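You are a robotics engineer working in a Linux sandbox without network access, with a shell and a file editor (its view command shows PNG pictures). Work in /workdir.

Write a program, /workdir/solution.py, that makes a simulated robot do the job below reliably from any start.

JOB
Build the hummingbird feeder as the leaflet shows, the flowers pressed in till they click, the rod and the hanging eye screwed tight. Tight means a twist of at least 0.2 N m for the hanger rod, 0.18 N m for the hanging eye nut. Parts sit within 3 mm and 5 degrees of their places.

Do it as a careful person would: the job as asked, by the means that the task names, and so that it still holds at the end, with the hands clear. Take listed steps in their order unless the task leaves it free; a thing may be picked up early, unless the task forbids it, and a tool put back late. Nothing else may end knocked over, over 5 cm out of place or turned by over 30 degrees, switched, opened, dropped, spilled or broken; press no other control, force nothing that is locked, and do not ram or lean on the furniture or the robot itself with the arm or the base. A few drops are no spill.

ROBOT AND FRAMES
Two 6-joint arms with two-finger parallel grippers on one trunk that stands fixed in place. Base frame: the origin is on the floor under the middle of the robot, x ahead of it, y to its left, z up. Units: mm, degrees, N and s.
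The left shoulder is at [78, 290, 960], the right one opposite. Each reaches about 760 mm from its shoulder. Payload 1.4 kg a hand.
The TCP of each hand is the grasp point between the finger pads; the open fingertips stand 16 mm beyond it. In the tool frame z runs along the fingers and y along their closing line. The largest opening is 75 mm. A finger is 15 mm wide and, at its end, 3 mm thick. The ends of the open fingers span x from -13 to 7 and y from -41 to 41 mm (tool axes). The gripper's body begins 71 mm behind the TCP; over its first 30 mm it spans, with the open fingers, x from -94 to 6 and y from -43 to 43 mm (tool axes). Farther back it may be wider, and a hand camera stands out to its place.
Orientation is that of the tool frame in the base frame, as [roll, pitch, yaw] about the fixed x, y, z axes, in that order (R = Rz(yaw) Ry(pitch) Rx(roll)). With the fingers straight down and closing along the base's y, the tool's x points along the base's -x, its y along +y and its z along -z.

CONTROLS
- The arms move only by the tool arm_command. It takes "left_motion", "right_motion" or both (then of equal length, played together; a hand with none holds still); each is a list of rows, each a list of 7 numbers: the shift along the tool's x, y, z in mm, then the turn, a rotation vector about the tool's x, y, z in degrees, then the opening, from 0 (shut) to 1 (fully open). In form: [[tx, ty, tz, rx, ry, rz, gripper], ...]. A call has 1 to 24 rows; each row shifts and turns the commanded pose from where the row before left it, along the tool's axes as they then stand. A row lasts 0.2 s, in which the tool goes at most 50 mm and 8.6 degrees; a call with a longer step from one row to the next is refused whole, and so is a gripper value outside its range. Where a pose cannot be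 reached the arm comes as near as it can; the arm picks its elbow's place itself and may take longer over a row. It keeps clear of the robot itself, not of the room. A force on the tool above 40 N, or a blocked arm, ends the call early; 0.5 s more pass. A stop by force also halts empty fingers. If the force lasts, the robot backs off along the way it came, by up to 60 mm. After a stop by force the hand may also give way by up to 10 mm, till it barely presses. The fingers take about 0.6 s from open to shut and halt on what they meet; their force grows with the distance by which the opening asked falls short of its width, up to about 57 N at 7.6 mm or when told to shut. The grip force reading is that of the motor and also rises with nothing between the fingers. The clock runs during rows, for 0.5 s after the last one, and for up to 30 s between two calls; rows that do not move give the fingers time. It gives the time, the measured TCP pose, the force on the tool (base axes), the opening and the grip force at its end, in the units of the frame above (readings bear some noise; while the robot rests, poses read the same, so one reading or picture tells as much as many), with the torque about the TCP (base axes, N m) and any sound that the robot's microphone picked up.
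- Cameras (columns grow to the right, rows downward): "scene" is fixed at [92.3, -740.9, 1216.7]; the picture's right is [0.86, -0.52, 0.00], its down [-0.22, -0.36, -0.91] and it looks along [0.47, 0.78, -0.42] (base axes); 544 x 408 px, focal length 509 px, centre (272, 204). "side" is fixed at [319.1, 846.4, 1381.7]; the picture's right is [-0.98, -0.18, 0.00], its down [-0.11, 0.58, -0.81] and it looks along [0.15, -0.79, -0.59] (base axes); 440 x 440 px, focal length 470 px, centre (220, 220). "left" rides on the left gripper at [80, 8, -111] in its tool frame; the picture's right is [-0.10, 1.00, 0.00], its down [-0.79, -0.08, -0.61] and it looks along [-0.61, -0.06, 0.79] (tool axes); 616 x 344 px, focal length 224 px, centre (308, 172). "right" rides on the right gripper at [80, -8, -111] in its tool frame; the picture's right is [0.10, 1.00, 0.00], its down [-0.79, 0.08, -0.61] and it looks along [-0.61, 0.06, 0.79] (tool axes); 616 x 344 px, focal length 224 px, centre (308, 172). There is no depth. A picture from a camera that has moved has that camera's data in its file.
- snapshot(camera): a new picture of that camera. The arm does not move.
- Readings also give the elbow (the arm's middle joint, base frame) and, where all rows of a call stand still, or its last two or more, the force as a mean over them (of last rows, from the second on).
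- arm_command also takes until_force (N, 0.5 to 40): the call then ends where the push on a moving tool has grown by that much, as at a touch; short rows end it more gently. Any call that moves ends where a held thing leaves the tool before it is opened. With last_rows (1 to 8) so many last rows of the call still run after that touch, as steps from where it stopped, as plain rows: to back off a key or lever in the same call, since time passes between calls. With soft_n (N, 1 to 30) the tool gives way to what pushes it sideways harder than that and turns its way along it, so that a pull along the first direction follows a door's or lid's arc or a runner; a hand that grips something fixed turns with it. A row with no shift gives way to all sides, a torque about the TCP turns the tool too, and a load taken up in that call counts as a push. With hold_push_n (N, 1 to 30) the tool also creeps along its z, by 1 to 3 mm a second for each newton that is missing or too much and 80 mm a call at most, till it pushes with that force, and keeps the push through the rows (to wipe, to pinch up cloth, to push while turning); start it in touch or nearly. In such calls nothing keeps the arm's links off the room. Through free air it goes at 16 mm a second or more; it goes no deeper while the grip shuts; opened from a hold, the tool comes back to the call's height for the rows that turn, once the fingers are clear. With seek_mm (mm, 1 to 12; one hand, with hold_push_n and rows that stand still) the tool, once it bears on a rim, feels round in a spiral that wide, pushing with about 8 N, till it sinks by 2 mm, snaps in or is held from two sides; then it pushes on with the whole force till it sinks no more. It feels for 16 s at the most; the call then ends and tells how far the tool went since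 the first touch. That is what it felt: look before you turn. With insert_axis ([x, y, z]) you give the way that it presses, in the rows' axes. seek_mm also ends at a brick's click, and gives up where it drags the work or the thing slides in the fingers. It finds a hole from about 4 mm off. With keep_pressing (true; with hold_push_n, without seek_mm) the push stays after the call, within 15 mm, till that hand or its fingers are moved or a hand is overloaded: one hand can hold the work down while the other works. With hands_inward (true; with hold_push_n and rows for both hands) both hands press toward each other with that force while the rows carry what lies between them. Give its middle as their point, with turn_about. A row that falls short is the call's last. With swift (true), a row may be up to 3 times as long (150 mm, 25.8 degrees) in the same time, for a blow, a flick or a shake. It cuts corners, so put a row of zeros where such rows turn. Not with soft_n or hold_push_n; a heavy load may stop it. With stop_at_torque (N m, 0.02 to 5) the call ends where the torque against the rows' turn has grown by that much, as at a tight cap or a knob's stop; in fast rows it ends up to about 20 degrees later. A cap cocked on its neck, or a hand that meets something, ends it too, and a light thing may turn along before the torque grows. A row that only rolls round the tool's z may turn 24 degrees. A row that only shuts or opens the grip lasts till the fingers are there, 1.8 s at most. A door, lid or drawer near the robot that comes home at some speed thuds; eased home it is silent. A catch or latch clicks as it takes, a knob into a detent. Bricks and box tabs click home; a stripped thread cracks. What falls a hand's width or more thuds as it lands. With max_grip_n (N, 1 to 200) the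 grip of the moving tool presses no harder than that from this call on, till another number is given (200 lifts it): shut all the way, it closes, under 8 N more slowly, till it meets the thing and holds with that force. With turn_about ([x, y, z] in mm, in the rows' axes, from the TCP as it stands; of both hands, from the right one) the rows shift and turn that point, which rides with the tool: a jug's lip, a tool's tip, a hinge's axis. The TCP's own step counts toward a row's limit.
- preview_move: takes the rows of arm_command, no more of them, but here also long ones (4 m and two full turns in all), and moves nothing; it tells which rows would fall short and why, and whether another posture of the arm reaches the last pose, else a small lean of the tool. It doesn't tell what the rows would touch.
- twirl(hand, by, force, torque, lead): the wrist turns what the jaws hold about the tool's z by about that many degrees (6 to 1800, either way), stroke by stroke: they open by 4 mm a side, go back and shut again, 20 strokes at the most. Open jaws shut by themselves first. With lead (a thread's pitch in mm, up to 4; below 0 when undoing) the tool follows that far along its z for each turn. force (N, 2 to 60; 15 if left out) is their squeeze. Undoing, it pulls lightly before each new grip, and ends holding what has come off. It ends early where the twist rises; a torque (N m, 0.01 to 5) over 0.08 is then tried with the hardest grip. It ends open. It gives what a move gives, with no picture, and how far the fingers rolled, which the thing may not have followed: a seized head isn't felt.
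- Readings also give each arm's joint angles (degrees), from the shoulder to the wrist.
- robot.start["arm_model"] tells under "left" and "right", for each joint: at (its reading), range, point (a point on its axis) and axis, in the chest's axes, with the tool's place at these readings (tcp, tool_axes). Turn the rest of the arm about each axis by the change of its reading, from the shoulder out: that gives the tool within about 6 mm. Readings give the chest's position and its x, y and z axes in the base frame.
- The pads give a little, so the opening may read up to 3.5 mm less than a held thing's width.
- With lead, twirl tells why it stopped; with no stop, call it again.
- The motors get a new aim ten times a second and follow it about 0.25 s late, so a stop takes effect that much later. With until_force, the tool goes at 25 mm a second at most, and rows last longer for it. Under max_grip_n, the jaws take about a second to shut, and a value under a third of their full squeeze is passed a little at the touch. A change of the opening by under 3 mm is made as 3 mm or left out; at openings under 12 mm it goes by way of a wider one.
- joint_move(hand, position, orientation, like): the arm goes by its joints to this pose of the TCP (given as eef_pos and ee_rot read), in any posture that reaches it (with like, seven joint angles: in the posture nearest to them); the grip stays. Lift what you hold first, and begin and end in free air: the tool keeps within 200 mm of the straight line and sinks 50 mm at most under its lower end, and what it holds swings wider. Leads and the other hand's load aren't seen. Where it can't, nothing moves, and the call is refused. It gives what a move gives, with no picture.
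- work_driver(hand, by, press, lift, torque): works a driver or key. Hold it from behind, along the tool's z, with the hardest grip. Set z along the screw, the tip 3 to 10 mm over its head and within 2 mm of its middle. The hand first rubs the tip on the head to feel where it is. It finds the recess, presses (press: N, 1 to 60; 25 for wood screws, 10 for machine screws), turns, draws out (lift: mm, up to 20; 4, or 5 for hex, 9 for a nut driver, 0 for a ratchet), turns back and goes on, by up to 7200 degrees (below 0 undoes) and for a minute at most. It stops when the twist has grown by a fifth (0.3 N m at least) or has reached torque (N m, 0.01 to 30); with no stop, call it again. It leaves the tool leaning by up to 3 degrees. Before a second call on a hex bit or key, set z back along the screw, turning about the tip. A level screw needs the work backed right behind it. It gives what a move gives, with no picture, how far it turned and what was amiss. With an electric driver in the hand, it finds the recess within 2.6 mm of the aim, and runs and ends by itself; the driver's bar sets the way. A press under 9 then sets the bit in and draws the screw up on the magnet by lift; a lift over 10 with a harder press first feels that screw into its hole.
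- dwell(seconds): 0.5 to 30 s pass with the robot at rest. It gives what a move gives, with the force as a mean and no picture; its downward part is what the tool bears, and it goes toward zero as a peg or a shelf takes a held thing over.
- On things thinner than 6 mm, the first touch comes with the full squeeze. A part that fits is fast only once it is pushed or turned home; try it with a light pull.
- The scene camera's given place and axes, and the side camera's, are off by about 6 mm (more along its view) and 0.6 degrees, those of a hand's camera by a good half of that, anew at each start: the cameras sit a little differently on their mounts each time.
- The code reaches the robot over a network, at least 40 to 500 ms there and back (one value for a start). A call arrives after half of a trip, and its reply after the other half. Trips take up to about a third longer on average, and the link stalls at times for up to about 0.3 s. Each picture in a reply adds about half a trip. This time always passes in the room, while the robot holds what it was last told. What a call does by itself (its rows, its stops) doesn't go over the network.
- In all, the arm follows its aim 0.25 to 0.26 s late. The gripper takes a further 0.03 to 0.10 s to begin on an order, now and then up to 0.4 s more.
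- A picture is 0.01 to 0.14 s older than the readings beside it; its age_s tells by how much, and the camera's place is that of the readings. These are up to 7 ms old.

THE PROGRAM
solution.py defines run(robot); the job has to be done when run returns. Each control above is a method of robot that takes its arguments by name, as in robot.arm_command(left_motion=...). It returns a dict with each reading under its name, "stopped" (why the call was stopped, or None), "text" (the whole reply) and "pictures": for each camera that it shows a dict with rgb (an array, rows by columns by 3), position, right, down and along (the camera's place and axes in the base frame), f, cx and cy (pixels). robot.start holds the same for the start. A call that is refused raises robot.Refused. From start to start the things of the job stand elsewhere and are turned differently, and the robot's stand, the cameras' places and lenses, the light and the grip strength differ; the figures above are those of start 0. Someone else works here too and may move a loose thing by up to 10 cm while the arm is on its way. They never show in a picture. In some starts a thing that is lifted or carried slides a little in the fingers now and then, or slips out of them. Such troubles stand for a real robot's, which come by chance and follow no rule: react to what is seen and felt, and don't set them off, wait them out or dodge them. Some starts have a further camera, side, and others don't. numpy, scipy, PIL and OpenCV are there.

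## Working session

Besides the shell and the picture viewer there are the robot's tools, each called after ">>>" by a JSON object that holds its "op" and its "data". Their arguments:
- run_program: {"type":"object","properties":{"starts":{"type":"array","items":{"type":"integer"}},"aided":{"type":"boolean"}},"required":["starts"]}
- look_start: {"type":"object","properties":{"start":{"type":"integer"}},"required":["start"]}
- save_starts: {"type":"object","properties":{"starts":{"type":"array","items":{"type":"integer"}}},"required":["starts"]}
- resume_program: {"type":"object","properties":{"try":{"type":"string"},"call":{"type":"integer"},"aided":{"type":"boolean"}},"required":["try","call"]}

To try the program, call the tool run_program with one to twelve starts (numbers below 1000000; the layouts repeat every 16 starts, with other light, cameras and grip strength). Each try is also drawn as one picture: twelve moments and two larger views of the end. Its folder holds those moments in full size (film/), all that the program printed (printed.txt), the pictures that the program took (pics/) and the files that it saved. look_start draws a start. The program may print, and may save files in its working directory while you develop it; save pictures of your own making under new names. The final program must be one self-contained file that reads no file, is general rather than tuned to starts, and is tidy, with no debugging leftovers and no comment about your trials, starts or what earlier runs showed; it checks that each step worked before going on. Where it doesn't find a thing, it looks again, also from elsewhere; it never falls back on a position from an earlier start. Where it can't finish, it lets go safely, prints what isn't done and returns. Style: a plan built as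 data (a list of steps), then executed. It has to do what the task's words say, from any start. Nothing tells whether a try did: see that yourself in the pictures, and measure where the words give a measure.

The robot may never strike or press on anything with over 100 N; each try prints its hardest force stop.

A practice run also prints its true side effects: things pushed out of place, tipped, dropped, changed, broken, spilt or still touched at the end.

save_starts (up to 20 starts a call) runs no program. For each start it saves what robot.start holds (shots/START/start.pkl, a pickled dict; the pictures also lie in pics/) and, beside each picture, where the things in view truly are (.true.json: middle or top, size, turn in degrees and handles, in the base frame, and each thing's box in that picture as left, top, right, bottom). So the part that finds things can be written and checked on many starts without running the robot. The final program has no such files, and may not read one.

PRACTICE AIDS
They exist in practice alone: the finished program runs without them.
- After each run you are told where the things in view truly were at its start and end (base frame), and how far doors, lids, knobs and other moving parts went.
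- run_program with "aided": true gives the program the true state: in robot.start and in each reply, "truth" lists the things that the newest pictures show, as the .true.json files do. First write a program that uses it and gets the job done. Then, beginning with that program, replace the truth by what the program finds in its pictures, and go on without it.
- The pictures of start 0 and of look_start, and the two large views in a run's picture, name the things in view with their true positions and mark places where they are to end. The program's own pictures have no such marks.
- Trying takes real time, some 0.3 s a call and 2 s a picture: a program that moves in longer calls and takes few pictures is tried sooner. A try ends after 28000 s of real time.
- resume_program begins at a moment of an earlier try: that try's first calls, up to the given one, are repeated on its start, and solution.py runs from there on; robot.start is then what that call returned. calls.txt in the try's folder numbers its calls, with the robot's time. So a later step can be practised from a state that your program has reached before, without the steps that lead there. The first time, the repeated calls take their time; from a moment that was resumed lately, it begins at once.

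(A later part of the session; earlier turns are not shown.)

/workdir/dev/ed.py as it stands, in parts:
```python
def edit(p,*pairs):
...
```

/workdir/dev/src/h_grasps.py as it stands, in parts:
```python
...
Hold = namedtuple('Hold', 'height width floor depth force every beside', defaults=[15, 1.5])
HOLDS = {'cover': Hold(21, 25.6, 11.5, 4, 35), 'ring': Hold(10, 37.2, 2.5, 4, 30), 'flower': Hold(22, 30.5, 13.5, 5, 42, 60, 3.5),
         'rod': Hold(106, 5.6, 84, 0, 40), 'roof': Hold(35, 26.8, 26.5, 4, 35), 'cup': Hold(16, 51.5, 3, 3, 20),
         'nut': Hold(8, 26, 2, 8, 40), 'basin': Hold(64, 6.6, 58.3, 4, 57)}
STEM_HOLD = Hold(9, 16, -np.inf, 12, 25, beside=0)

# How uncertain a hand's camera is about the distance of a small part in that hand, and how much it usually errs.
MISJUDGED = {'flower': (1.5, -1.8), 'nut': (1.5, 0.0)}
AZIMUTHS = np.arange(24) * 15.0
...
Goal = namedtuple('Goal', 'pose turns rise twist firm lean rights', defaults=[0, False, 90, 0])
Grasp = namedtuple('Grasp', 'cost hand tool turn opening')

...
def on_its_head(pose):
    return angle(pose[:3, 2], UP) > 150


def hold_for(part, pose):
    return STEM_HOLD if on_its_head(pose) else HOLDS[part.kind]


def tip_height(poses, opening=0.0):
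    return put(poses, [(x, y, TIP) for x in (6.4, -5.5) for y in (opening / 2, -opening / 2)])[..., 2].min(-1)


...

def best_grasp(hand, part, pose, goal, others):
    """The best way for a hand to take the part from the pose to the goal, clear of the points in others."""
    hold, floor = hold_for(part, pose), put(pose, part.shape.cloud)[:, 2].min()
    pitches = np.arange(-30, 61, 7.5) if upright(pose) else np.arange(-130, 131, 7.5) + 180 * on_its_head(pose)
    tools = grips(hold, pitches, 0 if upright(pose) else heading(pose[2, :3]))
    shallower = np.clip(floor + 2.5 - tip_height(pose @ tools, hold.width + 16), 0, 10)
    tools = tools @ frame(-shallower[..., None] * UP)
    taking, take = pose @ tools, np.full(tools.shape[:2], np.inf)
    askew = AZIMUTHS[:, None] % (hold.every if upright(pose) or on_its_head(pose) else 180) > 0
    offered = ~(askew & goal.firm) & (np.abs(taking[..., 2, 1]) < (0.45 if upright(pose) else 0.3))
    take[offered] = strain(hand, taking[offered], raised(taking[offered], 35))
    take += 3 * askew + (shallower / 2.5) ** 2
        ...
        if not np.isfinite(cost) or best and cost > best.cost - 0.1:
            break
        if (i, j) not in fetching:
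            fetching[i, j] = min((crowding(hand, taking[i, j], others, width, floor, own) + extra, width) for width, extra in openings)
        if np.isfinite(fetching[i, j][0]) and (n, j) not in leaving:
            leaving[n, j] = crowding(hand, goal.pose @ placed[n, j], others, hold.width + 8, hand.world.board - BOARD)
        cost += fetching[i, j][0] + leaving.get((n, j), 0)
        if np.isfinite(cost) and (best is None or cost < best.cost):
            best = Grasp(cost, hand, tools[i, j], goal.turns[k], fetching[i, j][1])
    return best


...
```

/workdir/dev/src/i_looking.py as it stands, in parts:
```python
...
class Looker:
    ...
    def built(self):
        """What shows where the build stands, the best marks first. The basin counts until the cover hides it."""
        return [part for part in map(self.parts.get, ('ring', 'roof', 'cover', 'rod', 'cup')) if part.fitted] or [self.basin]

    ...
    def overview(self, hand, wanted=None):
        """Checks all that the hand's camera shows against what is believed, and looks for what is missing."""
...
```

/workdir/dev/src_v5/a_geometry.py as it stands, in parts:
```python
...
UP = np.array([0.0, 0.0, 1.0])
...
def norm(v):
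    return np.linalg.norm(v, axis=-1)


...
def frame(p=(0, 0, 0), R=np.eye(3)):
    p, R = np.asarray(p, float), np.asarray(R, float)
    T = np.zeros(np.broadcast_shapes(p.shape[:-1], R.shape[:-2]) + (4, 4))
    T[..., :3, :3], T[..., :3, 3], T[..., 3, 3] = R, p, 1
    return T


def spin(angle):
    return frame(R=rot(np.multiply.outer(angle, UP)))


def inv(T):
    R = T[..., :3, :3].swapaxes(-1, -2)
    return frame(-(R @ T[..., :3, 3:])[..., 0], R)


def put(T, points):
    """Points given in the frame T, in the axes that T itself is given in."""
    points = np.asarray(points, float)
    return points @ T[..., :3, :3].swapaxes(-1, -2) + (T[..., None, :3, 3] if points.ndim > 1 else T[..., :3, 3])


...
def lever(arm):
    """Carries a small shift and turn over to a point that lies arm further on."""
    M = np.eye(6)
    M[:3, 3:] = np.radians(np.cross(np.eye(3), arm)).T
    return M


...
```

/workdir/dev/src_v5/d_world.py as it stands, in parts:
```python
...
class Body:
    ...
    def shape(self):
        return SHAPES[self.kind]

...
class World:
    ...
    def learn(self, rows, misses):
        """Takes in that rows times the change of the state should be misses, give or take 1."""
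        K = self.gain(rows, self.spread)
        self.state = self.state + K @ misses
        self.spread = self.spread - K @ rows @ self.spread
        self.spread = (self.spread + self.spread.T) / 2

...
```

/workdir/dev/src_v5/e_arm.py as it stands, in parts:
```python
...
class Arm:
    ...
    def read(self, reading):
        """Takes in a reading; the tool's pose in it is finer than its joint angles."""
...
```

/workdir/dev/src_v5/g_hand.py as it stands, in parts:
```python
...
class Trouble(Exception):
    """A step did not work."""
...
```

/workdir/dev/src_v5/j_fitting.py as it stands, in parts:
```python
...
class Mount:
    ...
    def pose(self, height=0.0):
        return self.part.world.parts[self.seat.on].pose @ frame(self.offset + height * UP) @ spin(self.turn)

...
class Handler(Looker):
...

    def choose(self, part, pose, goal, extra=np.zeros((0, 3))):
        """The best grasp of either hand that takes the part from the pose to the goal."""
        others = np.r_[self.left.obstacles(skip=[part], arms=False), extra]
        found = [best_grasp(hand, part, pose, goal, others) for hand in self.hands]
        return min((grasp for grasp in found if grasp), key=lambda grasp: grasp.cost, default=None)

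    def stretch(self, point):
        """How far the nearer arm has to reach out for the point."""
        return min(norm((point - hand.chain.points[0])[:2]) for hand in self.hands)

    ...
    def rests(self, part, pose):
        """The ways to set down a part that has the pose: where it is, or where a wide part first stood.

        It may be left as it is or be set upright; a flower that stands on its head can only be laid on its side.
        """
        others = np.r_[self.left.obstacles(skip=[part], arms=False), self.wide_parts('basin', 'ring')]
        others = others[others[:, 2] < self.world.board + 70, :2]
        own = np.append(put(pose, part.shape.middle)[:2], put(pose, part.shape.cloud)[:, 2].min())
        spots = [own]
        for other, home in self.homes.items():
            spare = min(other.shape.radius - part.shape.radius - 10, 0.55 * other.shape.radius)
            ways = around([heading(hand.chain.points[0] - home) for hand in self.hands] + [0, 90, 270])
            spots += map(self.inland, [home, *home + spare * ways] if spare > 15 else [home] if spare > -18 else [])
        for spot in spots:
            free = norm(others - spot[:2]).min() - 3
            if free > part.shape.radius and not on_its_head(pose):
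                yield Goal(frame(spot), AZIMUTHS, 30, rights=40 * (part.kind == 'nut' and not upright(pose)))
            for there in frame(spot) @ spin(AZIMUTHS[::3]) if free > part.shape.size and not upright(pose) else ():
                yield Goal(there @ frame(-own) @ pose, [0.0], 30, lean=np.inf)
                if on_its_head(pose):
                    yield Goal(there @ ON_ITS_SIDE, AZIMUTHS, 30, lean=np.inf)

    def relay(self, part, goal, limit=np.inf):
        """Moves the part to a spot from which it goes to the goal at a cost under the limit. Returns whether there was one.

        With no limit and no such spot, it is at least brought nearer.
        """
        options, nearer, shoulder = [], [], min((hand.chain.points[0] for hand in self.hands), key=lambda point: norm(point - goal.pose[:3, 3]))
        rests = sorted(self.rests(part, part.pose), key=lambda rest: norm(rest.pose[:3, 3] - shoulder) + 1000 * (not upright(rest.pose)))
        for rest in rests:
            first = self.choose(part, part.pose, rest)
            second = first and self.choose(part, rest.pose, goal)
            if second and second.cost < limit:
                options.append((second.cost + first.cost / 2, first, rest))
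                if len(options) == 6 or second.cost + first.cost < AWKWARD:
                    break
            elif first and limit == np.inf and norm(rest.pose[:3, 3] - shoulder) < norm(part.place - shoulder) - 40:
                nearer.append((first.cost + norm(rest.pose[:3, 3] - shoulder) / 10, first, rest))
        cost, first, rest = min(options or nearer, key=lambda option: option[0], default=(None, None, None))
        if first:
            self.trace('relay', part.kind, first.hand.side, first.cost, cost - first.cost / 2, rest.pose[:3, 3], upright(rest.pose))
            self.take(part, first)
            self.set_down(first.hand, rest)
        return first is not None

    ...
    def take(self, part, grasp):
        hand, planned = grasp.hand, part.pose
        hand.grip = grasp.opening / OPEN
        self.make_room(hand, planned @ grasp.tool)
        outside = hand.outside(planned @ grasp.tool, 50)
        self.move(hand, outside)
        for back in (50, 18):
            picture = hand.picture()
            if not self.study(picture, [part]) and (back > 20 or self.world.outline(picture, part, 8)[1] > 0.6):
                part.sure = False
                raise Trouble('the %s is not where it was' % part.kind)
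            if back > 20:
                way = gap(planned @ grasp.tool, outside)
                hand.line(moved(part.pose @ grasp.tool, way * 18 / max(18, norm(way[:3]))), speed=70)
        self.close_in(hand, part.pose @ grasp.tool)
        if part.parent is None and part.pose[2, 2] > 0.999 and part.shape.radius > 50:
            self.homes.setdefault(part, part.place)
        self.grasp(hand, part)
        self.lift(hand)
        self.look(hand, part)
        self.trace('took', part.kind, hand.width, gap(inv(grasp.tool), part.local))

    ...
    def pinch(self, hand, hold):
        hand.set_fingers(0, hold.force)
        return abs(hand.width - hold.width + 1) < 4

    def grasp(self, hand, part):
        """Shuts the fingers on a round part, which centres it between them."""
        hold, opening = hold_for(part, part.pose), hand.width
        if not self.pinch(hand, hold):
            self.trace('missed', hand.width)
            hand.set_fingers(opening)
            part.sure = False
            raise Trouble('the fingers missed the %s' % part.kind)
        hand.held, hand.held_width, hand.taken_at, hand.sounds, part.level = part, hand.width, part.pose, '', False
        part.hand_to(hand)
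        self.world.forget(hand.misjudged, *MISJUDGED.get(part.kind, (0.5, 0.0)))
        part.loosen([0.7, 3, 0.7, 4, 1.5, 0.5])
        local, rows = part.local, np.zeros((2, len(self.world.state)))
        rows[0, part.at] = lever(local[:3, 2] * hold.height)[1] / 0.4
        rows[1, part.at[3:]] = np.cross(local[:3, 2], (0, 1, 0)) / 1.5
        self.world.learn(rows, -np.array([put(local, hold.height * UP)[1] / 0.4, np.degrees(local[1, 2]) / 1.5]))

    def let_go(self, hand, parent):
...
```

```bash
cd /workdir/dev && python3 - <<'EOF'
from ed import edit
edit('h_grasps.py',
("Grasp = namedtuple('Grasp', 'cost hand tool turn opening')","Grasp = namedtuple('Grasp', 'cost hand hold tool turn opening')"),
('''def hold_for(part, pose):
    return STEM_HOLD if on_its_head(pose) else HOLDS[part.kind]


''',''),
('''def best_grasp(hand, part, pose, goal, others):''','''def best_grasp(hand, part, hold, pose, goal, others):'''),
("    hold, floor = hold_for(part, pose), put(pose, part.shape.cloud)[:, 2].min()\n","    floor = put(pose, part.shape.cloud)[:, 2].min()\n"),
("best = Grasp(cost, hand, tools[i, j]","best = Grasp(cost, hand, hold, tools[i, j]"),
("STEM_HOLD = Hold(9, 16, -np.inf, 12, 25, beside=0)\n","STEM_HOLD = Hold(9, 16, -np.inf, 12, 25, beside=0)\nANY_HOLD = Hold(12, 46, 3, 4, 20, beside=0)\n"),
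("def tip_height(",'''def footprint(part, pose):
    """The point of the table right under the middle of a part."""
    return np.append(put(pose, part.shape.middle)[:2], put(pose, part.shape.cloud)[:, 2].min())


def tip_height('''))
edit('j_fitting.py',
("    def choose(self, part, pose, goal, extra=np.zeros((0, 3))):","    def choose(self, part, pose, goal, extra=np.zeros((0, 3)), hold=None):"),
("        found = [best_grasp(hand, part, pose, goal, others) for hand in self.hands]\n",
 "        hold = hold or (STEM_HOLD if on_its_head(pose) else HOLDS[part.kind])\n        found = [best_grasp(hand, part, hold, pose, goal, others) for hand in self.hands]\n"),
("        own = np.append(put(pose, part.shape.middle)[:2], put(pose, part.shape.cloud)[:, 2].min())\n","        own = footprint(part, pose)\n"),
('''        cost, first, rest = min(options or nearer, key''','''        cost, first, rest = min(options or nearer or limit == np.inf and self.plucks(part) or [], key'''),
("    def relay(self, part, goal, limit=np.inf):",'''    def plucks(self, part):
        """Ways to move a flower or the nut that offers no proper grip: pinched regardless of how it lies, and set down nearer."""
        foot = frame(footprint(part, part.pose))
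        for rest in self.rests(part, foot) if part.kind in ('flower', 'nut') else ():
            grasp = self.choose(part, foot, rest._replace(turns=AZIMUTHS), hold=ANY_HOLD)
            if grasp and norm(rest.pose[:3, 3] - foot[:3, 3]) > 30:
                there = rest.pose @ spin(grasp.turn) @ inv(foot) @ part.pose
                yield (grasp.cost + self.stretch(there[:3, 3]) / 20, grasp._replace(tool=inv(part.pose) @ foot @ grasp.tool),
                       Goal(there, [0.0], 30, lean=np.inf))

    def relay(self, part, goal, limit=np.inf):'''),
("        self.grasp(hand, part)\n","        self.grasp(hand, part, grasp.hold)\n"),
('''        return abs(hand.width - hold.width + 1) < 4
''','''        return hand.width > 5 if hold is ANY_HOLD else abs(hand.width - hold.width + 1) < 4
'''),
('''    def grasp(self, hand, part):
        """Shuts the fingers on a round part, which centres it between them."""
        hold, opening = hold_for(part, part.pose), hand.width
''','''    def grasp(self, hand, part, hold):
        """Shuts the fingers on a round part, which centres it between them."""
        opening = hand.width
'''),
('''        local, rows = part.local, np.zeros((2, len(self.world.state)))
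        rows[0, part.at] = lever(local[:3, 2] * hold.height)[1] / 0.4
        rows[1, part.at[3:]] = np.cross(local[:3, 2], (0, 1, 0)) / 1.5
        self.world.learn(rows, -np.array([put(local, hold.height * UP)[1] / 0.4, np.degrees(local[1, 2]) / 1.5]))
''','''        if hold is not ANY_HOLD:
            local, rows = part.local, np.zeros((2, len(self.world.state)))
            rows[0, part.at] = lever(local[:3, 2] * hold.height)[1] / 0.4
            rows[1, part.at[3:]] = np.cross(local[:3, 2], (0, 1, 0)) / 1.5
            self.world.learn(rows, -np.array([put(local, hold.height * UP)[1] / 0.4, np.degrees(local[1, 2]) / 1.5]))
'''),
('''                part.sure = False
                raise Trouble('the %s is not where it was' % part.kind)''','''                if part.parent is None and part not in self.built():
                    self.overview(hand, part)
                raise Trouble('the %s is not where it was' % part.kind)'''))
s=open('src/j_fitting.py').read()
s=s.replace('''        cost, first, rest = min(options or nearer or limit == np.inf and self.plucks(part) or [], key''','''        options = options or nearer or (self.plucks(part) if limit == np.inf else ())
        cost, first, rest = min(options, key''')
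open('src/j_fitting.py','w').write(s)
EOF
grep -n "hold_for\|best_grasp" src/*.py fake.py; rm -f /tmp/mc.log; timeout 400 python3 mc.py flower 0 1,10,19; python3 mc.py nut 0 10
```

```text
src/h_grasps.py:83:def best_grasp(hand, part, hold, pose, goal, others):
src/j_fitting.py:88:        found = [best_grasp(hand, part, hold, pose, goal, others) for hand in self.hands]
flower 3 failed 0 awkward 0 takes [0 0 1 2] cpu 11.9
    ok 1(L2) t61 (712,379) h-108 r656 l4 l4 7s
    ok 10(L14) t61 (720,81) h-153 r695 l9 r3 l1 15s
    ok 19(L9) t61 (650,53) h-68 r640 l4 r7 l1 14s
nut 1 failed 1 awkward 0 takes [] cpu 18.3
    FAIL 10(L14) t112 (690,64) h-36 r673 ! ! 18s
```

```bash
cd /workdir/dev; wc -l src/*.py; cat mk.sh fk.sh; ls; ls ../runs | tail -20
```

```text
   152 src/a_geometry.py
   144 src/b_shapes.py
   168 src/c_pictures.py
   246 src/d_world.py
   137 src/e_arm.py
   167 src/f_finding.py
   289 src/g_hand.py
   132 src/h_grasps.py
   260 src/i_looking.py
   440 src/j_fitting.py
   188 src/k_screwing.py
    45 src/l_plan.py
  2368 total
#!/bin/bash
cd /workdir/dev; cat src/[a-y]_*.py devlib.py $1 > ../solution.py; python3 -c "import ast;ast.parse(open('/workdir/solution.py').read())"
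#!/bin/bash
# fk.sh eN.py layouts... : compact dry runs
cd /workdir/dev; KEYS=${KEYS:-'TROUBLE,relay,stroke ,fetch nut,spare -'} python3 fake.py "$@" 2>&1 | grep -v "spare -[0-3]\.\|spare -0" | sed 's/np.float64//g; s/ before.*//; s/^\[[0-9 ]*\] *//' | cut -c1-130 | uniq | awk '{printf "%s; ", $0} /^==/{print ""}'
an1.py
an3.py
an4.py
cache
cal0.py
cal1.py
cal2.py
cal3.py
cal3r.py
cal4.py
cal5.py
core.py
devlib.py
dv.py
e1.py
e2.py
e3.py
e4.py
e5.py
e6.py
e7.py
e8.py
ed.py
ep.py
ev.py
fake.py
fe.py
fing.py
fk.sh
fs.py
ft.py
fv.py
id.pkl
id1.py
id2.py
id3.py
jd.py
kin0.py
layouts.pkl
lg
m1.py
mc.py
mk.sh
mos.py
nutdata.py
nuts.py
nuttest.py
rp.py
show2.py
src
src_v2
src_v3
src_v3b
src_v3c
src_v4
src_v5
src_v5a
t1.py
t2.py
t3.py
t4.py
t_a.py
v0.py
x1.py
x2.py
x3.py
x4.py
xlib.py
018_start39
018_start40
018_start42
018_start43
018_start44
018_start45
018_start46
018_start47
019_start48
019_start49
019_start51
019_start52
019_start53
019_start54
019_start56
019_start57
019_start58
019_start60
019_start61
019_start62
```

```bash
cd /workdir/dev; cat src/a_geometry.py src/b_shapes.py src/c_pictures.py
```

```text
"""Builds the hummingbird feeder.

The hand cameras find the parts by fitting their outlines. Every fit also feeds one Kalman filter that
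learns where the arms, the cameras and the parts truly are. The plan at the end lists the steps.
Lengths are in mm, angles in degrees; a pose is a 4 x 4 matrix.
"""
from collections import namedtuple
from contextlib import suppress
from functools import cached_property, partial

import cv2
import numpy as np
from scipy.spatial import ConvexHull
from scipy.spatial.transform import Rotation

cv2.setNumThreads(1)
UP = np.array([0.0, 0.0, 1.0])


# ---------------------------------------------------------------- geometry

def norm(v):
    return np.linalg.norm(v, axis=-1)


def unit(v):
    return v / (norm(v)[..., None] + 1e-12)


def ramp(x, low, high):
    return np.clip((x - low) / (high - low), 0, 1)


def rot(vector):
    vector = np.array(vector, float)
    return Rotation.from_rotvec(vector.reshape(-1, 3), degrees=True).as_matrix().reshape(vector.shape + (3,))


def turn_of(R):
    return Rotation.from_matrix(R.reshape(-1, 3, 3)).as_rotvec(degrees=True).reshape(R.shape[:-1])


def nearest_rotation(columns):
    u, _, vt = np.linalg.svd(np.array(columns, float).T)
    return u @ vt


def frame(p=(0, 0, 0), R=np.eye(3)):
    p, R = np.asarray(p, float), np.asarray(R, float)
    T = np.zeros(np.broadcast_shapes(p.shape[:-1], R.shape[:-2]) + (4, 4))
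    T[..., :3, :3], T[..., :3, 3], T[..., 3, 3] = R, p, 1
    return T


def spin(angle):
    return frame(R=rot(np.multiply.outer(angle, UP)))


def inv(T):
    R = T[..., :3, :3].swapaxes(-1, -2)
    return frame(-(R @ T[..., :3, 3:])[..., 0], R)


def put(T, points):
    """Points given in the frame T, in the axes that T itself is given in."""
    points = np.asarray(points, float)
    return points @ T[..., :3, :3].swapaxes(-1, -2) + (T[..., None, :3, 3] if points.ndim > 1 else T[..., :3, 3])


def gap(A, B):
    """Shift and turn from pose A to pose B."""
    return np.concatenate([B[..., :3, 3] - A[..., :3, 3], turn_of(B[..., :3, :3] @ A[..., :3, :3].swapaxes(-1, -2))], -1)


def moved(T, step):
    return frame(T[..., :3, 3] + step[..., :3], rot(step[..., 3:]) @ T[..., :3, :3])


def raised(T, height):
    return frame(np.multiply.outer(height, UP)) @ T


def lever(arm):
    """Carries a small shift and turn over to a point that lies arm further on."""
    M = np.eye(6)
    M[:3, 3:] = np.radians(np.cross(np.eye(3), arm)).T
    return M


def angle(a, b):
    return np.degrees(np.arccos(np.clip((unit(a) * unit(b)).sum(-1), -1, 1)))


def heading(v):
    return np.degrees(np.arctan2(v[..., 1], v[..., 0]))


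def around(angles):
    a = np.radians(angles)
    return np.stack([np.cos(a), np.sin(a), 0 * a], -1)


def circle(radius, centre, count):
    """Points of a level circle, with their tangents and outward directions."""
    out = around(np.arange(count) * 360 / count)
    return radius * out + centre, np.cross(UP, out), out


def line(a, b, step):
    a, b = np.array(a, float), np.array(b, float)
    count = int(norm(b - a) / step) + 1
    return a + np.outer((np.arange(count) + 0.5) / count, b - a), np.tile(unit(b - a), (count, 1))


def hidden(profile, eye, points, through=False):
    """Whether a solid turned about z lies between the eye and each point (through: anywhere on that ray)."""
    a = np.asarray(profile, float)
    dr, dz = (np.roll(a, -1, 0) - a).T
    dz = np.where(np.abs(dz) < 1e-3, 1e-3, dz)
    d = points - eye
    r0, r1 = a[:, 0] + dr / dz * (eye[2] - a[:, 1]), dr / dz * d[:, 2:]
    A = (d[:, :2] ** 2).sum(1)[:, None] - r1 ** 2
    B = (d[:, :2] @ eye[:2])[:, None] - r0 * r1
    D = B * B - A * (eye[:2] @ eye[:2] - r0 ** 2)
    root, A = np.sqrt(np.maximum(D, 0)), np.where(np.abs(A) < 1e-9, 1e-9, A)
    end = np.inf if through else 1 - 1.5 / norm(d)[:, None]
    hit = np.zeros(len(points), bool)
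    for t in ((-B - root) / A, (root - B) / A):
        along = (eye[2] + t * d[:, 2:] - a[:, 1]) / dz
        hit |= ((D > 0) & (along >= 0) & (along <= 1) & (t > 0) & (t < end)).any(1)
    return hit


class Block:
    """A convex piece of the gripper."""

    def __init__(self, *sections):
        self.corners = np.array([(x, y, z) for z, xs, ys in sections for x in xs for y in ys], float)
        self.planes = np.unique(ConvexHull(self.corners).equations.round(6), axis=0)

    def distance(self, poses, points):
        """For each pose of the block, how far it is from the nearest of the points."""
        planes = (self.planes @ inv(poses)).astype(np.float32)
        return (planes @ np.c_[points, np.ones(len(points))].T.astype(np.float32)).max(-2).min(-1)

    def hides(self, eye, points, margin):
        outside = self.planes[:, :3] @ eye + self.planes[:, 3] - margin
        if outside.max() < 0:
            return np.zeros(len(points), bool)
        closing = (points - eye) @ self.planes[:, :3].T
        t = -outside / np.where(np.abs(closing) < 1e-9, 1e-9, closing)
        return np.where(closing < 0, t, 0).max(1) < np.where(closing < 0, 1, np.minimum(t, 1)).min(1)


# ---------------------------------------------------------------- shapes

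FINGER = [Block((16, (6.4, -5.5), (0, 2.7)), (-12, (6.5, -29.5), (0, 7.5))),
          Block((-12, (6.5, -29.5), (0, 7.5)), (-32, (7, -50), (0, 16))),
          Block((-32, (7, -50), (0, 16)), (-50, (7, -92), (0, 25)), (-70, (7, -100), (0, 25)))]
PALM = [Block((-68, (6, -94), (-50, 50)), (-101, (6, -94), (-45, 45))),
        Block((-101, (-10, -95), (-36, 36)), (-270, (10, -95), (-50, 50))),
        Block((-103, (70, 91), (-22, 22)), (-122, (-10, 105), (-22, 22)), (-138, (70, 87), (-22, 22)))]
FINGER_EDGES = [([(6.3, 2.8, 14.9), (6.4, 4.7, 4), (6.5, 7.5, -12), (6.9, 12.4, -24.6)], (0.3, 1, 0)),
                ([(-6.1, 0.2, 13.8), (-17.6, 0.2, 0.5), (-36.4, 1.4, -20.1)], (-0.3, -1, 0)),
                ([(5.1, 0.3, 15.6), (-6, 0.3, 15.6)], (0, -1, 0.3)),
                ([(5.8, 0.3, 15), (6.5, 2.2, 15.1)], (1, 0, 1))]
TIP = 16.0
BOARD = 9.0
PORT_RADIUS = 44.0
STEM = [(0, 0), (2.6, 0), (3.8, 1.6), (3.8, 8.3), (8, 8.3), (8, 16), (14.2, 21), (0, 21)]


def skin(profile):
    """The contour of a turned solid, whose profile runs anticlockwise in (r, z)."""
    a = np.asarray(profile, float)
    run = np.roll(a, -1, 0) - a
    normal = unit(run[:, ::-1] * (1, -1))

    def contour(eye, step):
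        found = []
        for (r, z), along, n, before in zip(a, run, normal, np.roll(normal, 1, 0)):
            if r > 0.5 and before[0] * n[1] - before[1] * n[0] > 0:
                P, T, out = circle(r, z * UP, max(10, int(6.3 * r / step)))
                sight = np.c_[((eye - P) * out).sum(1), (eye - P)[:, 2]]
                keep = (sight @ before > 0) != (sight @ n > 0)
                found.append((P[keep], T[keep], out[keep] * (before + n)[0] + UP * (before + n)[1]))
            if n[0] > 0.05 and norm(along) > 0.7 * step:
                c = (r * n[0] - n[1] * (eye[2] - z)) / (n[0] * norm(eye[:2]) + 1e-6)
                for side in (1, -1) if abs(c) < 1 else ():
                    out = around(heading(eye) + side * np.degrees(np.arccos(c)))
                    P, T = line(r * out + z * UP, (r + along[0]) * out + (z + along[1]) * UP, step)
                    found.append((P, T, np.tile(n[0] * out + n[1] * UP, (len(P), 1))))
        P, T, O = map(np.concatenate, zip(*found))
        keep = ~hidden(a, eye, P + 0.3 * O, through=True)
        return P[keep], T[keep], O[keep]
    return contour


def rim(radius, centre, hole=False):
    """A circular edge that shows from above."""
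    def contour(eye, step):
        P, T, O = circle(radius, np.array(centre, float), max(10, int(6.3 * radius / step)))
        keep = np.full(len(P), eye[2] - centre[2] > 0.25 * norm(eye))
        return P[keep], T[keep], O[keep] * (-1 if hole else 1)
    return contour


def wire(radius, path):
    """Both sides of a round bar along path(step)."""
    def contour(eye, step):
        P, T = path(step)[:2]
        out = unit(np.cross(T, eye - P))
        return np.r_[P + radius * out, P - radius * out], np.r_[T, T], np.r_[out, -out]
    return contour


def petals(eye, step):
    """The flower's outline: its petals and, seen from the side, its stem."""
    found = []
    for way in around(np.arange(6) * 60.0):
        P, T, O = circle(7.0, 9.3 * way + (0, 0, 23.2), max(14, int(50 / step)))
        P[:, 2] -= 1.8 * ((O @ eye > 0) == (eye[2] > 22))
        found.append([x[O @ way > 0.35] for x in (P, T, O)])
    if eye[2] < 0.88 * norm(eye):
        P, T, O = skin(STEM)(eye, step)
        clear = ~hidden([(0, 21), (16, 21), (16, 23), (0, 23)], eye, P + O, through=True)
        found.append((P[clear], T[clear], O[clear]))
    P, T, O = map(np.concatenate, zip(*found))
    keep = ~hidden(STEM, eye, P + O, through=True)
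    return P[keep], T[keep], O[keep]


def eye_loop(step):
    P, T, _ = circle(11.0, 0, max(16, int(70 / step)))
    keep = P[:, 1] > -7
    return P[keep][:, [0, 2, 1]] + (0, 0, 26.4), T[keep][:, [0, 2, 1]]


def finger_contours(width):
    def contour(eye, step):
        found = []
        for side in (1, -1):
            for path, out in FINGER_EDGES:
                path = (np.array(path) + (0, width / 2, 0)) * (1, side, 1)
                for a, b in zip(path, path[1:]):
                    P, T = line(a, b, step / 2)
                    found.append((P, T, np.tile(np.multiply(out, (1, side, 1)), (len(P), 1))))
        return map(np.concatenate, zip(*found))
    return [('dark', contour)]


class Shape:
    """A part in its own frame (origin under its middle, z along its axis), as measured in pictures.

    solid is its turned body, bars are (radius, path) besides, contours are (look of the edge, contour),
    symmetry is the turn about z after which it looks the same (0: any turn).
    """

    def __init__(self, colour, solid, contours, bars=(), symmetry=0):
        self.colour, self.solid, self.symmetry = colour, np.array(solid, float), symmetry
        self.contours = list(contours) + [(colour, wire(*bar)) for bar in bars]
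        cloud = [circle(r, z * UP, int(1.1 * r) + 4)[0] for a, b in zip(solid, solid[1:]) for r, z in (a, *line(a, b, 7)[0])]
        self.cloud = np.concatenate(cloud + [path(5)[0] + r * way for r, path in bars for way in (UP, -UP)])
        self.radius, self.height = norm(self.cloud[:, :2]).max(), self.cloud[:, 2].max()
        self.middle, self.size = self.height / 2 * UP, np.hypot(self.radius, self.height / 2)


def make_shapes():
    basin = [(0, 0), (53.4, 0), (64.2, 33.6), (61, 33.6), (52, 3), (9, 3), (7.5, 36), (3.3, 36), (3.3, 67), (0, 68)]
    cover = [(0, 0), (67.5, 0), (67.5, 9), (12.8, 9), (12.8, 27.8), (0, 27.8)]
    hub = [(13.6, 0), (18.6, 0), (18.6, 15.5), (13.6, 15.5)]
    flower = STEM[:-2] + [(15, 21.5), (15, 23), (0, 23)]
    rod = [(0, 0.5), (14.2, 0.5), (14.2, 12), (8, 12), (3.8, 20), (3.8, 72.5), (11.7, 76.8), (11.7, 79.6), (2.8, 79.6),
           (2.7, 138), (0, 138.5)]
    roof = [(0, 0), (74.2, 0), (74.2, 2), (13.4, 24.7), (13.4, 43.2), (0, 43.2)]
    cup = [(0, 0), (23.7, 0), (26.7, 23.7), (8, 23.7), (8, 27.7), (0, 27.7)]
    nut = [(0, 0), (7.2, 0), (7.2, 4.2), (13.1, 4.2), (13.1, 11.8), (0, 11.8)]
    spokes = [(3.0, lambda step, way=way: line(22 * way + 2.4 * UP, 78 * way + 2.4 * UP, 1.5 * step))
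              for way in around(45.0 + 90 * np.arange(4))]
    ports = [('lit', rim(4.1, PORT_RADIUS * way + 9 * UP, hole=True)) for way in around(90.0 * np.arange(4))]
    return {
        'basin': Shape('white', basin, [('white', rim(64.2, (0, 0, 33.6))), ('any', skin([(0, 0), (53.4, 0), (64.2, 33.6), (0, 33.6)])),
                                        ('brass', wire(3.3, lambda step: line((0, 0, 40), (0, 0, 66), step / 2)))]),
        'cover': Shape('red', cover, [('red', skin(cover)), ('any', rim(4.4, (0, 0, 27.8), hole=True))] + ports, symmetry=90),
        'ring': Shape('green', hub, [('green', skin(hub)), ('any', rim(13.4, (0, 0, 15.5), hole=True))],
                      spokes + [(3.3, lambda step: circle(84.7, 2.8 * UP, int(350 / step)))], symmetry=90),
        'flower': Shape('yellow', flower, [('yellow', petals), ('yellow', rim(3.5, (0, 0, 21.6), hole=True))], symmetry=60),
        'rod': Shape('brass', rod, [('brass', skin(rod))]),
        'roof': Shape('red', roof, [('red', skin(roof)), ('any', rim(3.2, (0, 0, 43.2), hole=True))]),
        'cup': Shape('green', cup, [('glossy', skin(cup)), ('any', rim(23.7, (0, 0, 23.7), hole=True)),
                                    ('any', rim(8, (0, 0, 27.7))), ('any', rim(3.3, (0, 0, 27.7), hole=True))]),
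        'nut': Shape('brass', nut, [('brass', skin(nut))], [(1.4, eye_loop)], symmetry=180),
    }


SHAPES = make_shapes()


# ---------------------------------------------------------------- pictures

def colour_match(colour, rgb):
    """How much each pixel looks like the named colour, from 0 to 1."""
    r, g, b = rgb[..., 0], rgb[..., 1], rgb[..., 2]
    total, hue = r + g + b + 30, (g - b) / (np.maximum(r - b, 0) + 6)
    if colour == 'red':
        return ramp(hue, 0.36, 0.2) * ramp(r - g, 18, 36)
    if colour == 'green':
        return ramp((g - r) / total, 0, 0.06)
    if colour == 'yellow':
        return ramp((g - b) / (r + 10), 0.42, 0.55) * ramp(hue, 0.62, 0.74) * ramp((g - r) / total, 0.05, 0.02)
    return ramp(b / (np.maximum(r, g) + 5), 0.62, 0.76) * ramp(total, 150, 260)


def brassy(rgb, ground):
    """Brass has the hue of wood, but less blue than whatever lies around it."""
    r, g, b = rgb[..., 0], rgb[..., 1], rgb[..., 2]
    hue, bluer = (g - b) / (np.maximum(r - b, 0) + 6), (ground[..., 2] + 5) / (ground[..., 0] + 15) - (b + 5) / (r + 15)
    return ramp(bluer, 0.04, 0.16) * ramp(hue, 0.2, 0.33) * ramp(r - g, -8, 4)


def gleaming(rgb, ground):
    """Where brass mirrors the light, it is brighter than the wood and has more green."""
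    r, g, b = rgb[..., 0], rgb[..., 1], rgb[..., 2]
    greener = (g + 5) / (r + 15) - (ground[..., 1] + 5) / (ground[..., 0] + 15)
    return ramp(g - ground[..., 1], 3, 15) * ramp(greener, 0.01, 0.05) * ramp(r - b, 15, 40) * ramp(r - g, -8, 4)


def yellower(rgb, ground):
    """In shadow a flower turns brown, but it stays yellower than the wood around it."""
    def tint(colour):
        return (colour[..., 1] - colour[..., 2]) / (colour[..., 0] + 20)
    return ramp(tint(rgb) - tint(ground), 0.1, 0.22) * ramp(tint(rgb), 0.36, 0.46) * ramp(rgb[..., 0] - rgb[..., 1], -12, 0)


def leaning(colour, rgb):
    """How far each pixel leans to the named colour, whatever the light; a step of 1 is a clear one."""
    r, g, b = rgb[..., 0], rgb[..., 1], rgb[..., 2]
    total = r + g + b + 20
    if colour == 'red':
        return (r - 2 * g + b) / total / 0.25
    if colour == 'green':
        return (g - r) / total / 0.1
    if colour == 'yellow':
        return (np.minimum(r, g) - b) / total / 0.08
    return (b - r) / total / 0.12


LEAST_LEANING = {'red': 0.4, 'green': -1.0, 'yellow': 1.2, 'white': -1.8}


def edge_match(look, inside, outside):
    """How much the colours on the two sides look like such an edge, from 0 to 1."""
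    if look == 'glossy':
        return np.maximum(edge_match('green', inside, outside), 0.8 * edge_match('dark', inside, outside))
    if look in ('dark', 'lit'):
        brighter = np.log((outside.sum(-1) + 40) / (inside.sum(-1) + 40))
        return ramp(brighter, 0.1, 0.6) if look == 'dark' else ramp(-brighter, 0.03, 0.25)
    contrast = ramp(norm(inside - outside) / np.sqrt(np.minimum(inside.sum(-1) + outside.sum(-1) + 60, 500) / 500), 8, 45)
    if look == 'any':
        return 0.7 * contrast
    if look == 'brass':
        shines = ramp(outside[..., 0], 75, 50) * ramp(inside[..., 0] - outside[..., 0], 6, 20) * ramp(inside[..., 1] - inside[..., 2], 6, 14)
        dull = (0.35 + 0.65 * np.maximum(brassy(inside, outside), shines)) * (1 - 0.8 * brassy(outside, inside))
        return np.sqrt(contrast) * np.maximum(dull, gleaming(inside, outside))
    lean = leaning(look, inside)
    step = np.maximum(ramp(lean - leaning(look, outside), 0.25, 1), 0.35 * contrast * ramp(lean - leaning(look, outside), -0.4, 0))
    return np.maximum(colour_match(look, inside) - colour_match(look, outside), step * ramp(lean - LEAST_LEANING[look], 0, 0.6))


Outline = namedtuple('Outline', 'points tangents outward looks')


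def whole_outline(contours, eye, spacing):
    """Points on the contours as the eye sees them, spacing (radians) apart."""
    found = [(*contour(eye, spacing * norm(eye)), look) for look, contour in contours]
    return Outline(*(np.concatenate([piece[i] for piece in found]) for i in range(3)),
                   np.concatenate([np.full(len(piece[0]), piece[3]) for piece in found]))


class Picture:
    """One picture of a hand's camera. Points are given in the camera's axes."""

    def __init__(self, camera, data):
        self.camera, self.rgb, self.f = camera, data['rgb'].astype(np.float32), data['f']
        self.centre, self.size = np.array([data['cx'], data['cy']]) - 0.5, np.array(self.rgb.shape[1::-1])

    @cached_property
    def smooth(self):
        return cv2.GaussianBlur(self.rgb, (0, 0), 0.7)

    @cached_property
    def ground(self):
        return cv2.medianBlur(self.smooth.astype(np.uint8), 61).astype(np.float32)

    def pixel(self, points):
        return self.centre + self.f * points[..., :2] / np.maximum(points[..., 2:], 1)

    def ray(self, pixel):
        return unit(np.append((pixel - self.centre) / self.f, 1))

    def within(self, points, border=4):
        pixel = self.pixel(points)
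        return (points[..., 2] > 20) & ((pixel > border) & (pixel < self.size - 1 - border)).all(-1)

    def sample(self, pixel, exact=False):
        image, how = (self.rgb, cv2.INTER_CUBIC) if exact else (self.smooth, cv2.INTER_LINEAR)
        return np.maximum(cv2.remap(image, pixel.astype(np.float32), None, how, borderMode=cv2.BORDER_REPLICATE), 0)

    def normals(self, C, outline):
        points = put(C, outline.points)
        pixel = self.pixel(points)
        along, out = (self.pixel(points + 0.1 * way @ C[:3, :3].T) - pixel for way in (outline.tangents, outline.outward))
        normal = unit(along[:, ::-1] * (-1, 1))
        return points, pixel, normal * np.sign((out * normal).sum(1))[:, None]

    def scores(self, C, outline, shifts, spread):
        """How well the outline, at pose C and moved by each of the shifts, lies on edges."""
        points, _, normal = self.normals(C, outline)
        points = points + shifts[:, None]
        pixel, seen = self.pixel(points), self.within(points)
        inside, outside = self.sample(pixel - spread * normal), self.sample(pixel + spread * normal)
        total = sum((edge_match(look, inside[:, k], outside[:, k]) * seen[:, k]).sum(1)
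                    for look in set(outline.looks) for k in [outline.looks == look])
        return total / np.maximum(seen.sum(1), 0.6 * len(normal))

    def edges(self, pixel, normal, looks, reach):
        """Along each normal, the offset of the best edge within reach (pixels), how good it is, and whether there is light to see it by."""
        offsets = np.arange(-reach - 2, reach + 2.1, 0.5)
        strip, beside = pixel[:, None] + offsets[:, None] * normal[:, None], 0.7 * normal[:, None, ::-1] * (-1, 1)
        rgb = (self.sample(strip + beside, True) + self.sample(strip - beside, True)) / 2
        slope = norm(rgb[:, 2:] - rgb[:, :-2])
        before, at, after = slope[:, 2:-4], slope[:, 3:-3], slope[:, 4:-2]
        match = np.zeros(at.shape)
        for look in set(looks):
            k = looks == look
            match[k] = edge_match(look, rgb[k, 1:-7], rgb[k, 7:-1])
        match *= (at >= before) & (at > after)
        best = np.arange(len(at)), (match * at / (at + 20) * np.exp(-0.5 * (offsets[4:-4] / reach) ** 2)).argmax(1)
        a, b, c = before[best], at[best], after[best]
        offset = offsets[4:-4][best[1]] + np.clip(0.25 * (a - c) / np.minimum(a - 2 * b + c, -1e-6), -0.5, 0.5)
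        return offset, match[best], ramp(rgb.sum(-1).max(1), 40, 120)

    def brass(self):
        return brassy(self.smooth, self.ground) * ramp(norm(self.smooth - self.ground), 25, 45) * (self.ground[..., 0] > 50)

    def blobs(self, colour):
        """Middle pixel and area of each patch of a colour, the largest first."""
        match = self.brass() if colour == 'brass' else colour_match(colour, self.smooth)
        on_wood = self.ground[..., 0] > 1.3 * self.ground[..., 2] + 15
        if colour == 'yellow':
            match = np.maximum(match, yellower(self.smooth, self.ground) * on_wood)
        if colour == 'green':
            match = np.maximum(match, ramp(leaning(colour, self.smooth), -0.3, 0.5) * ramp(self.smooth[..., 1] - self.smooth[..., 2], 1, 6) * on_wood)
        mask = cv2.morphologyEx((match > 0.5).astype(np.uint8), cv2.MORPH_CLOSE, np.ones((3, 3)))
        _, _, stats, middles = cv2.connectedComponentsWithStats(mask)
        return [(middles[i], stats[i, 4]) for i in np.argsort(-stats[:, 4]) if i and stats[i, 4] > 12]

    def glints(self, radius):
        """The middles of brassy spots of that radius (pixels) whose brightness changes in all directions, the clearest first."""
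        down, across = np.gradient(np.log(self.smooth.sum(-1) + 40))
        xx, xy, yy, brass = (cv2.GaussianBlur(x, (0, 0), radius) for x in (across ** 2, across * down, down ** 2, self.brass()))
        detail = np.sqrt(np.maximum((xx + yy) / 2 - np.hypot((xx - yy) / 2, xy), 0) * radius / 6) * ramp(brass, 0, 0.5)
        rows, columns = np.where((detail == cv2.dilate(detail, np.ones((3 * radius | 1,) * 2))) & (detail > 0.055))
        return np.c_[columns, rows][np.argsort(-detail[rows, columns])]
```

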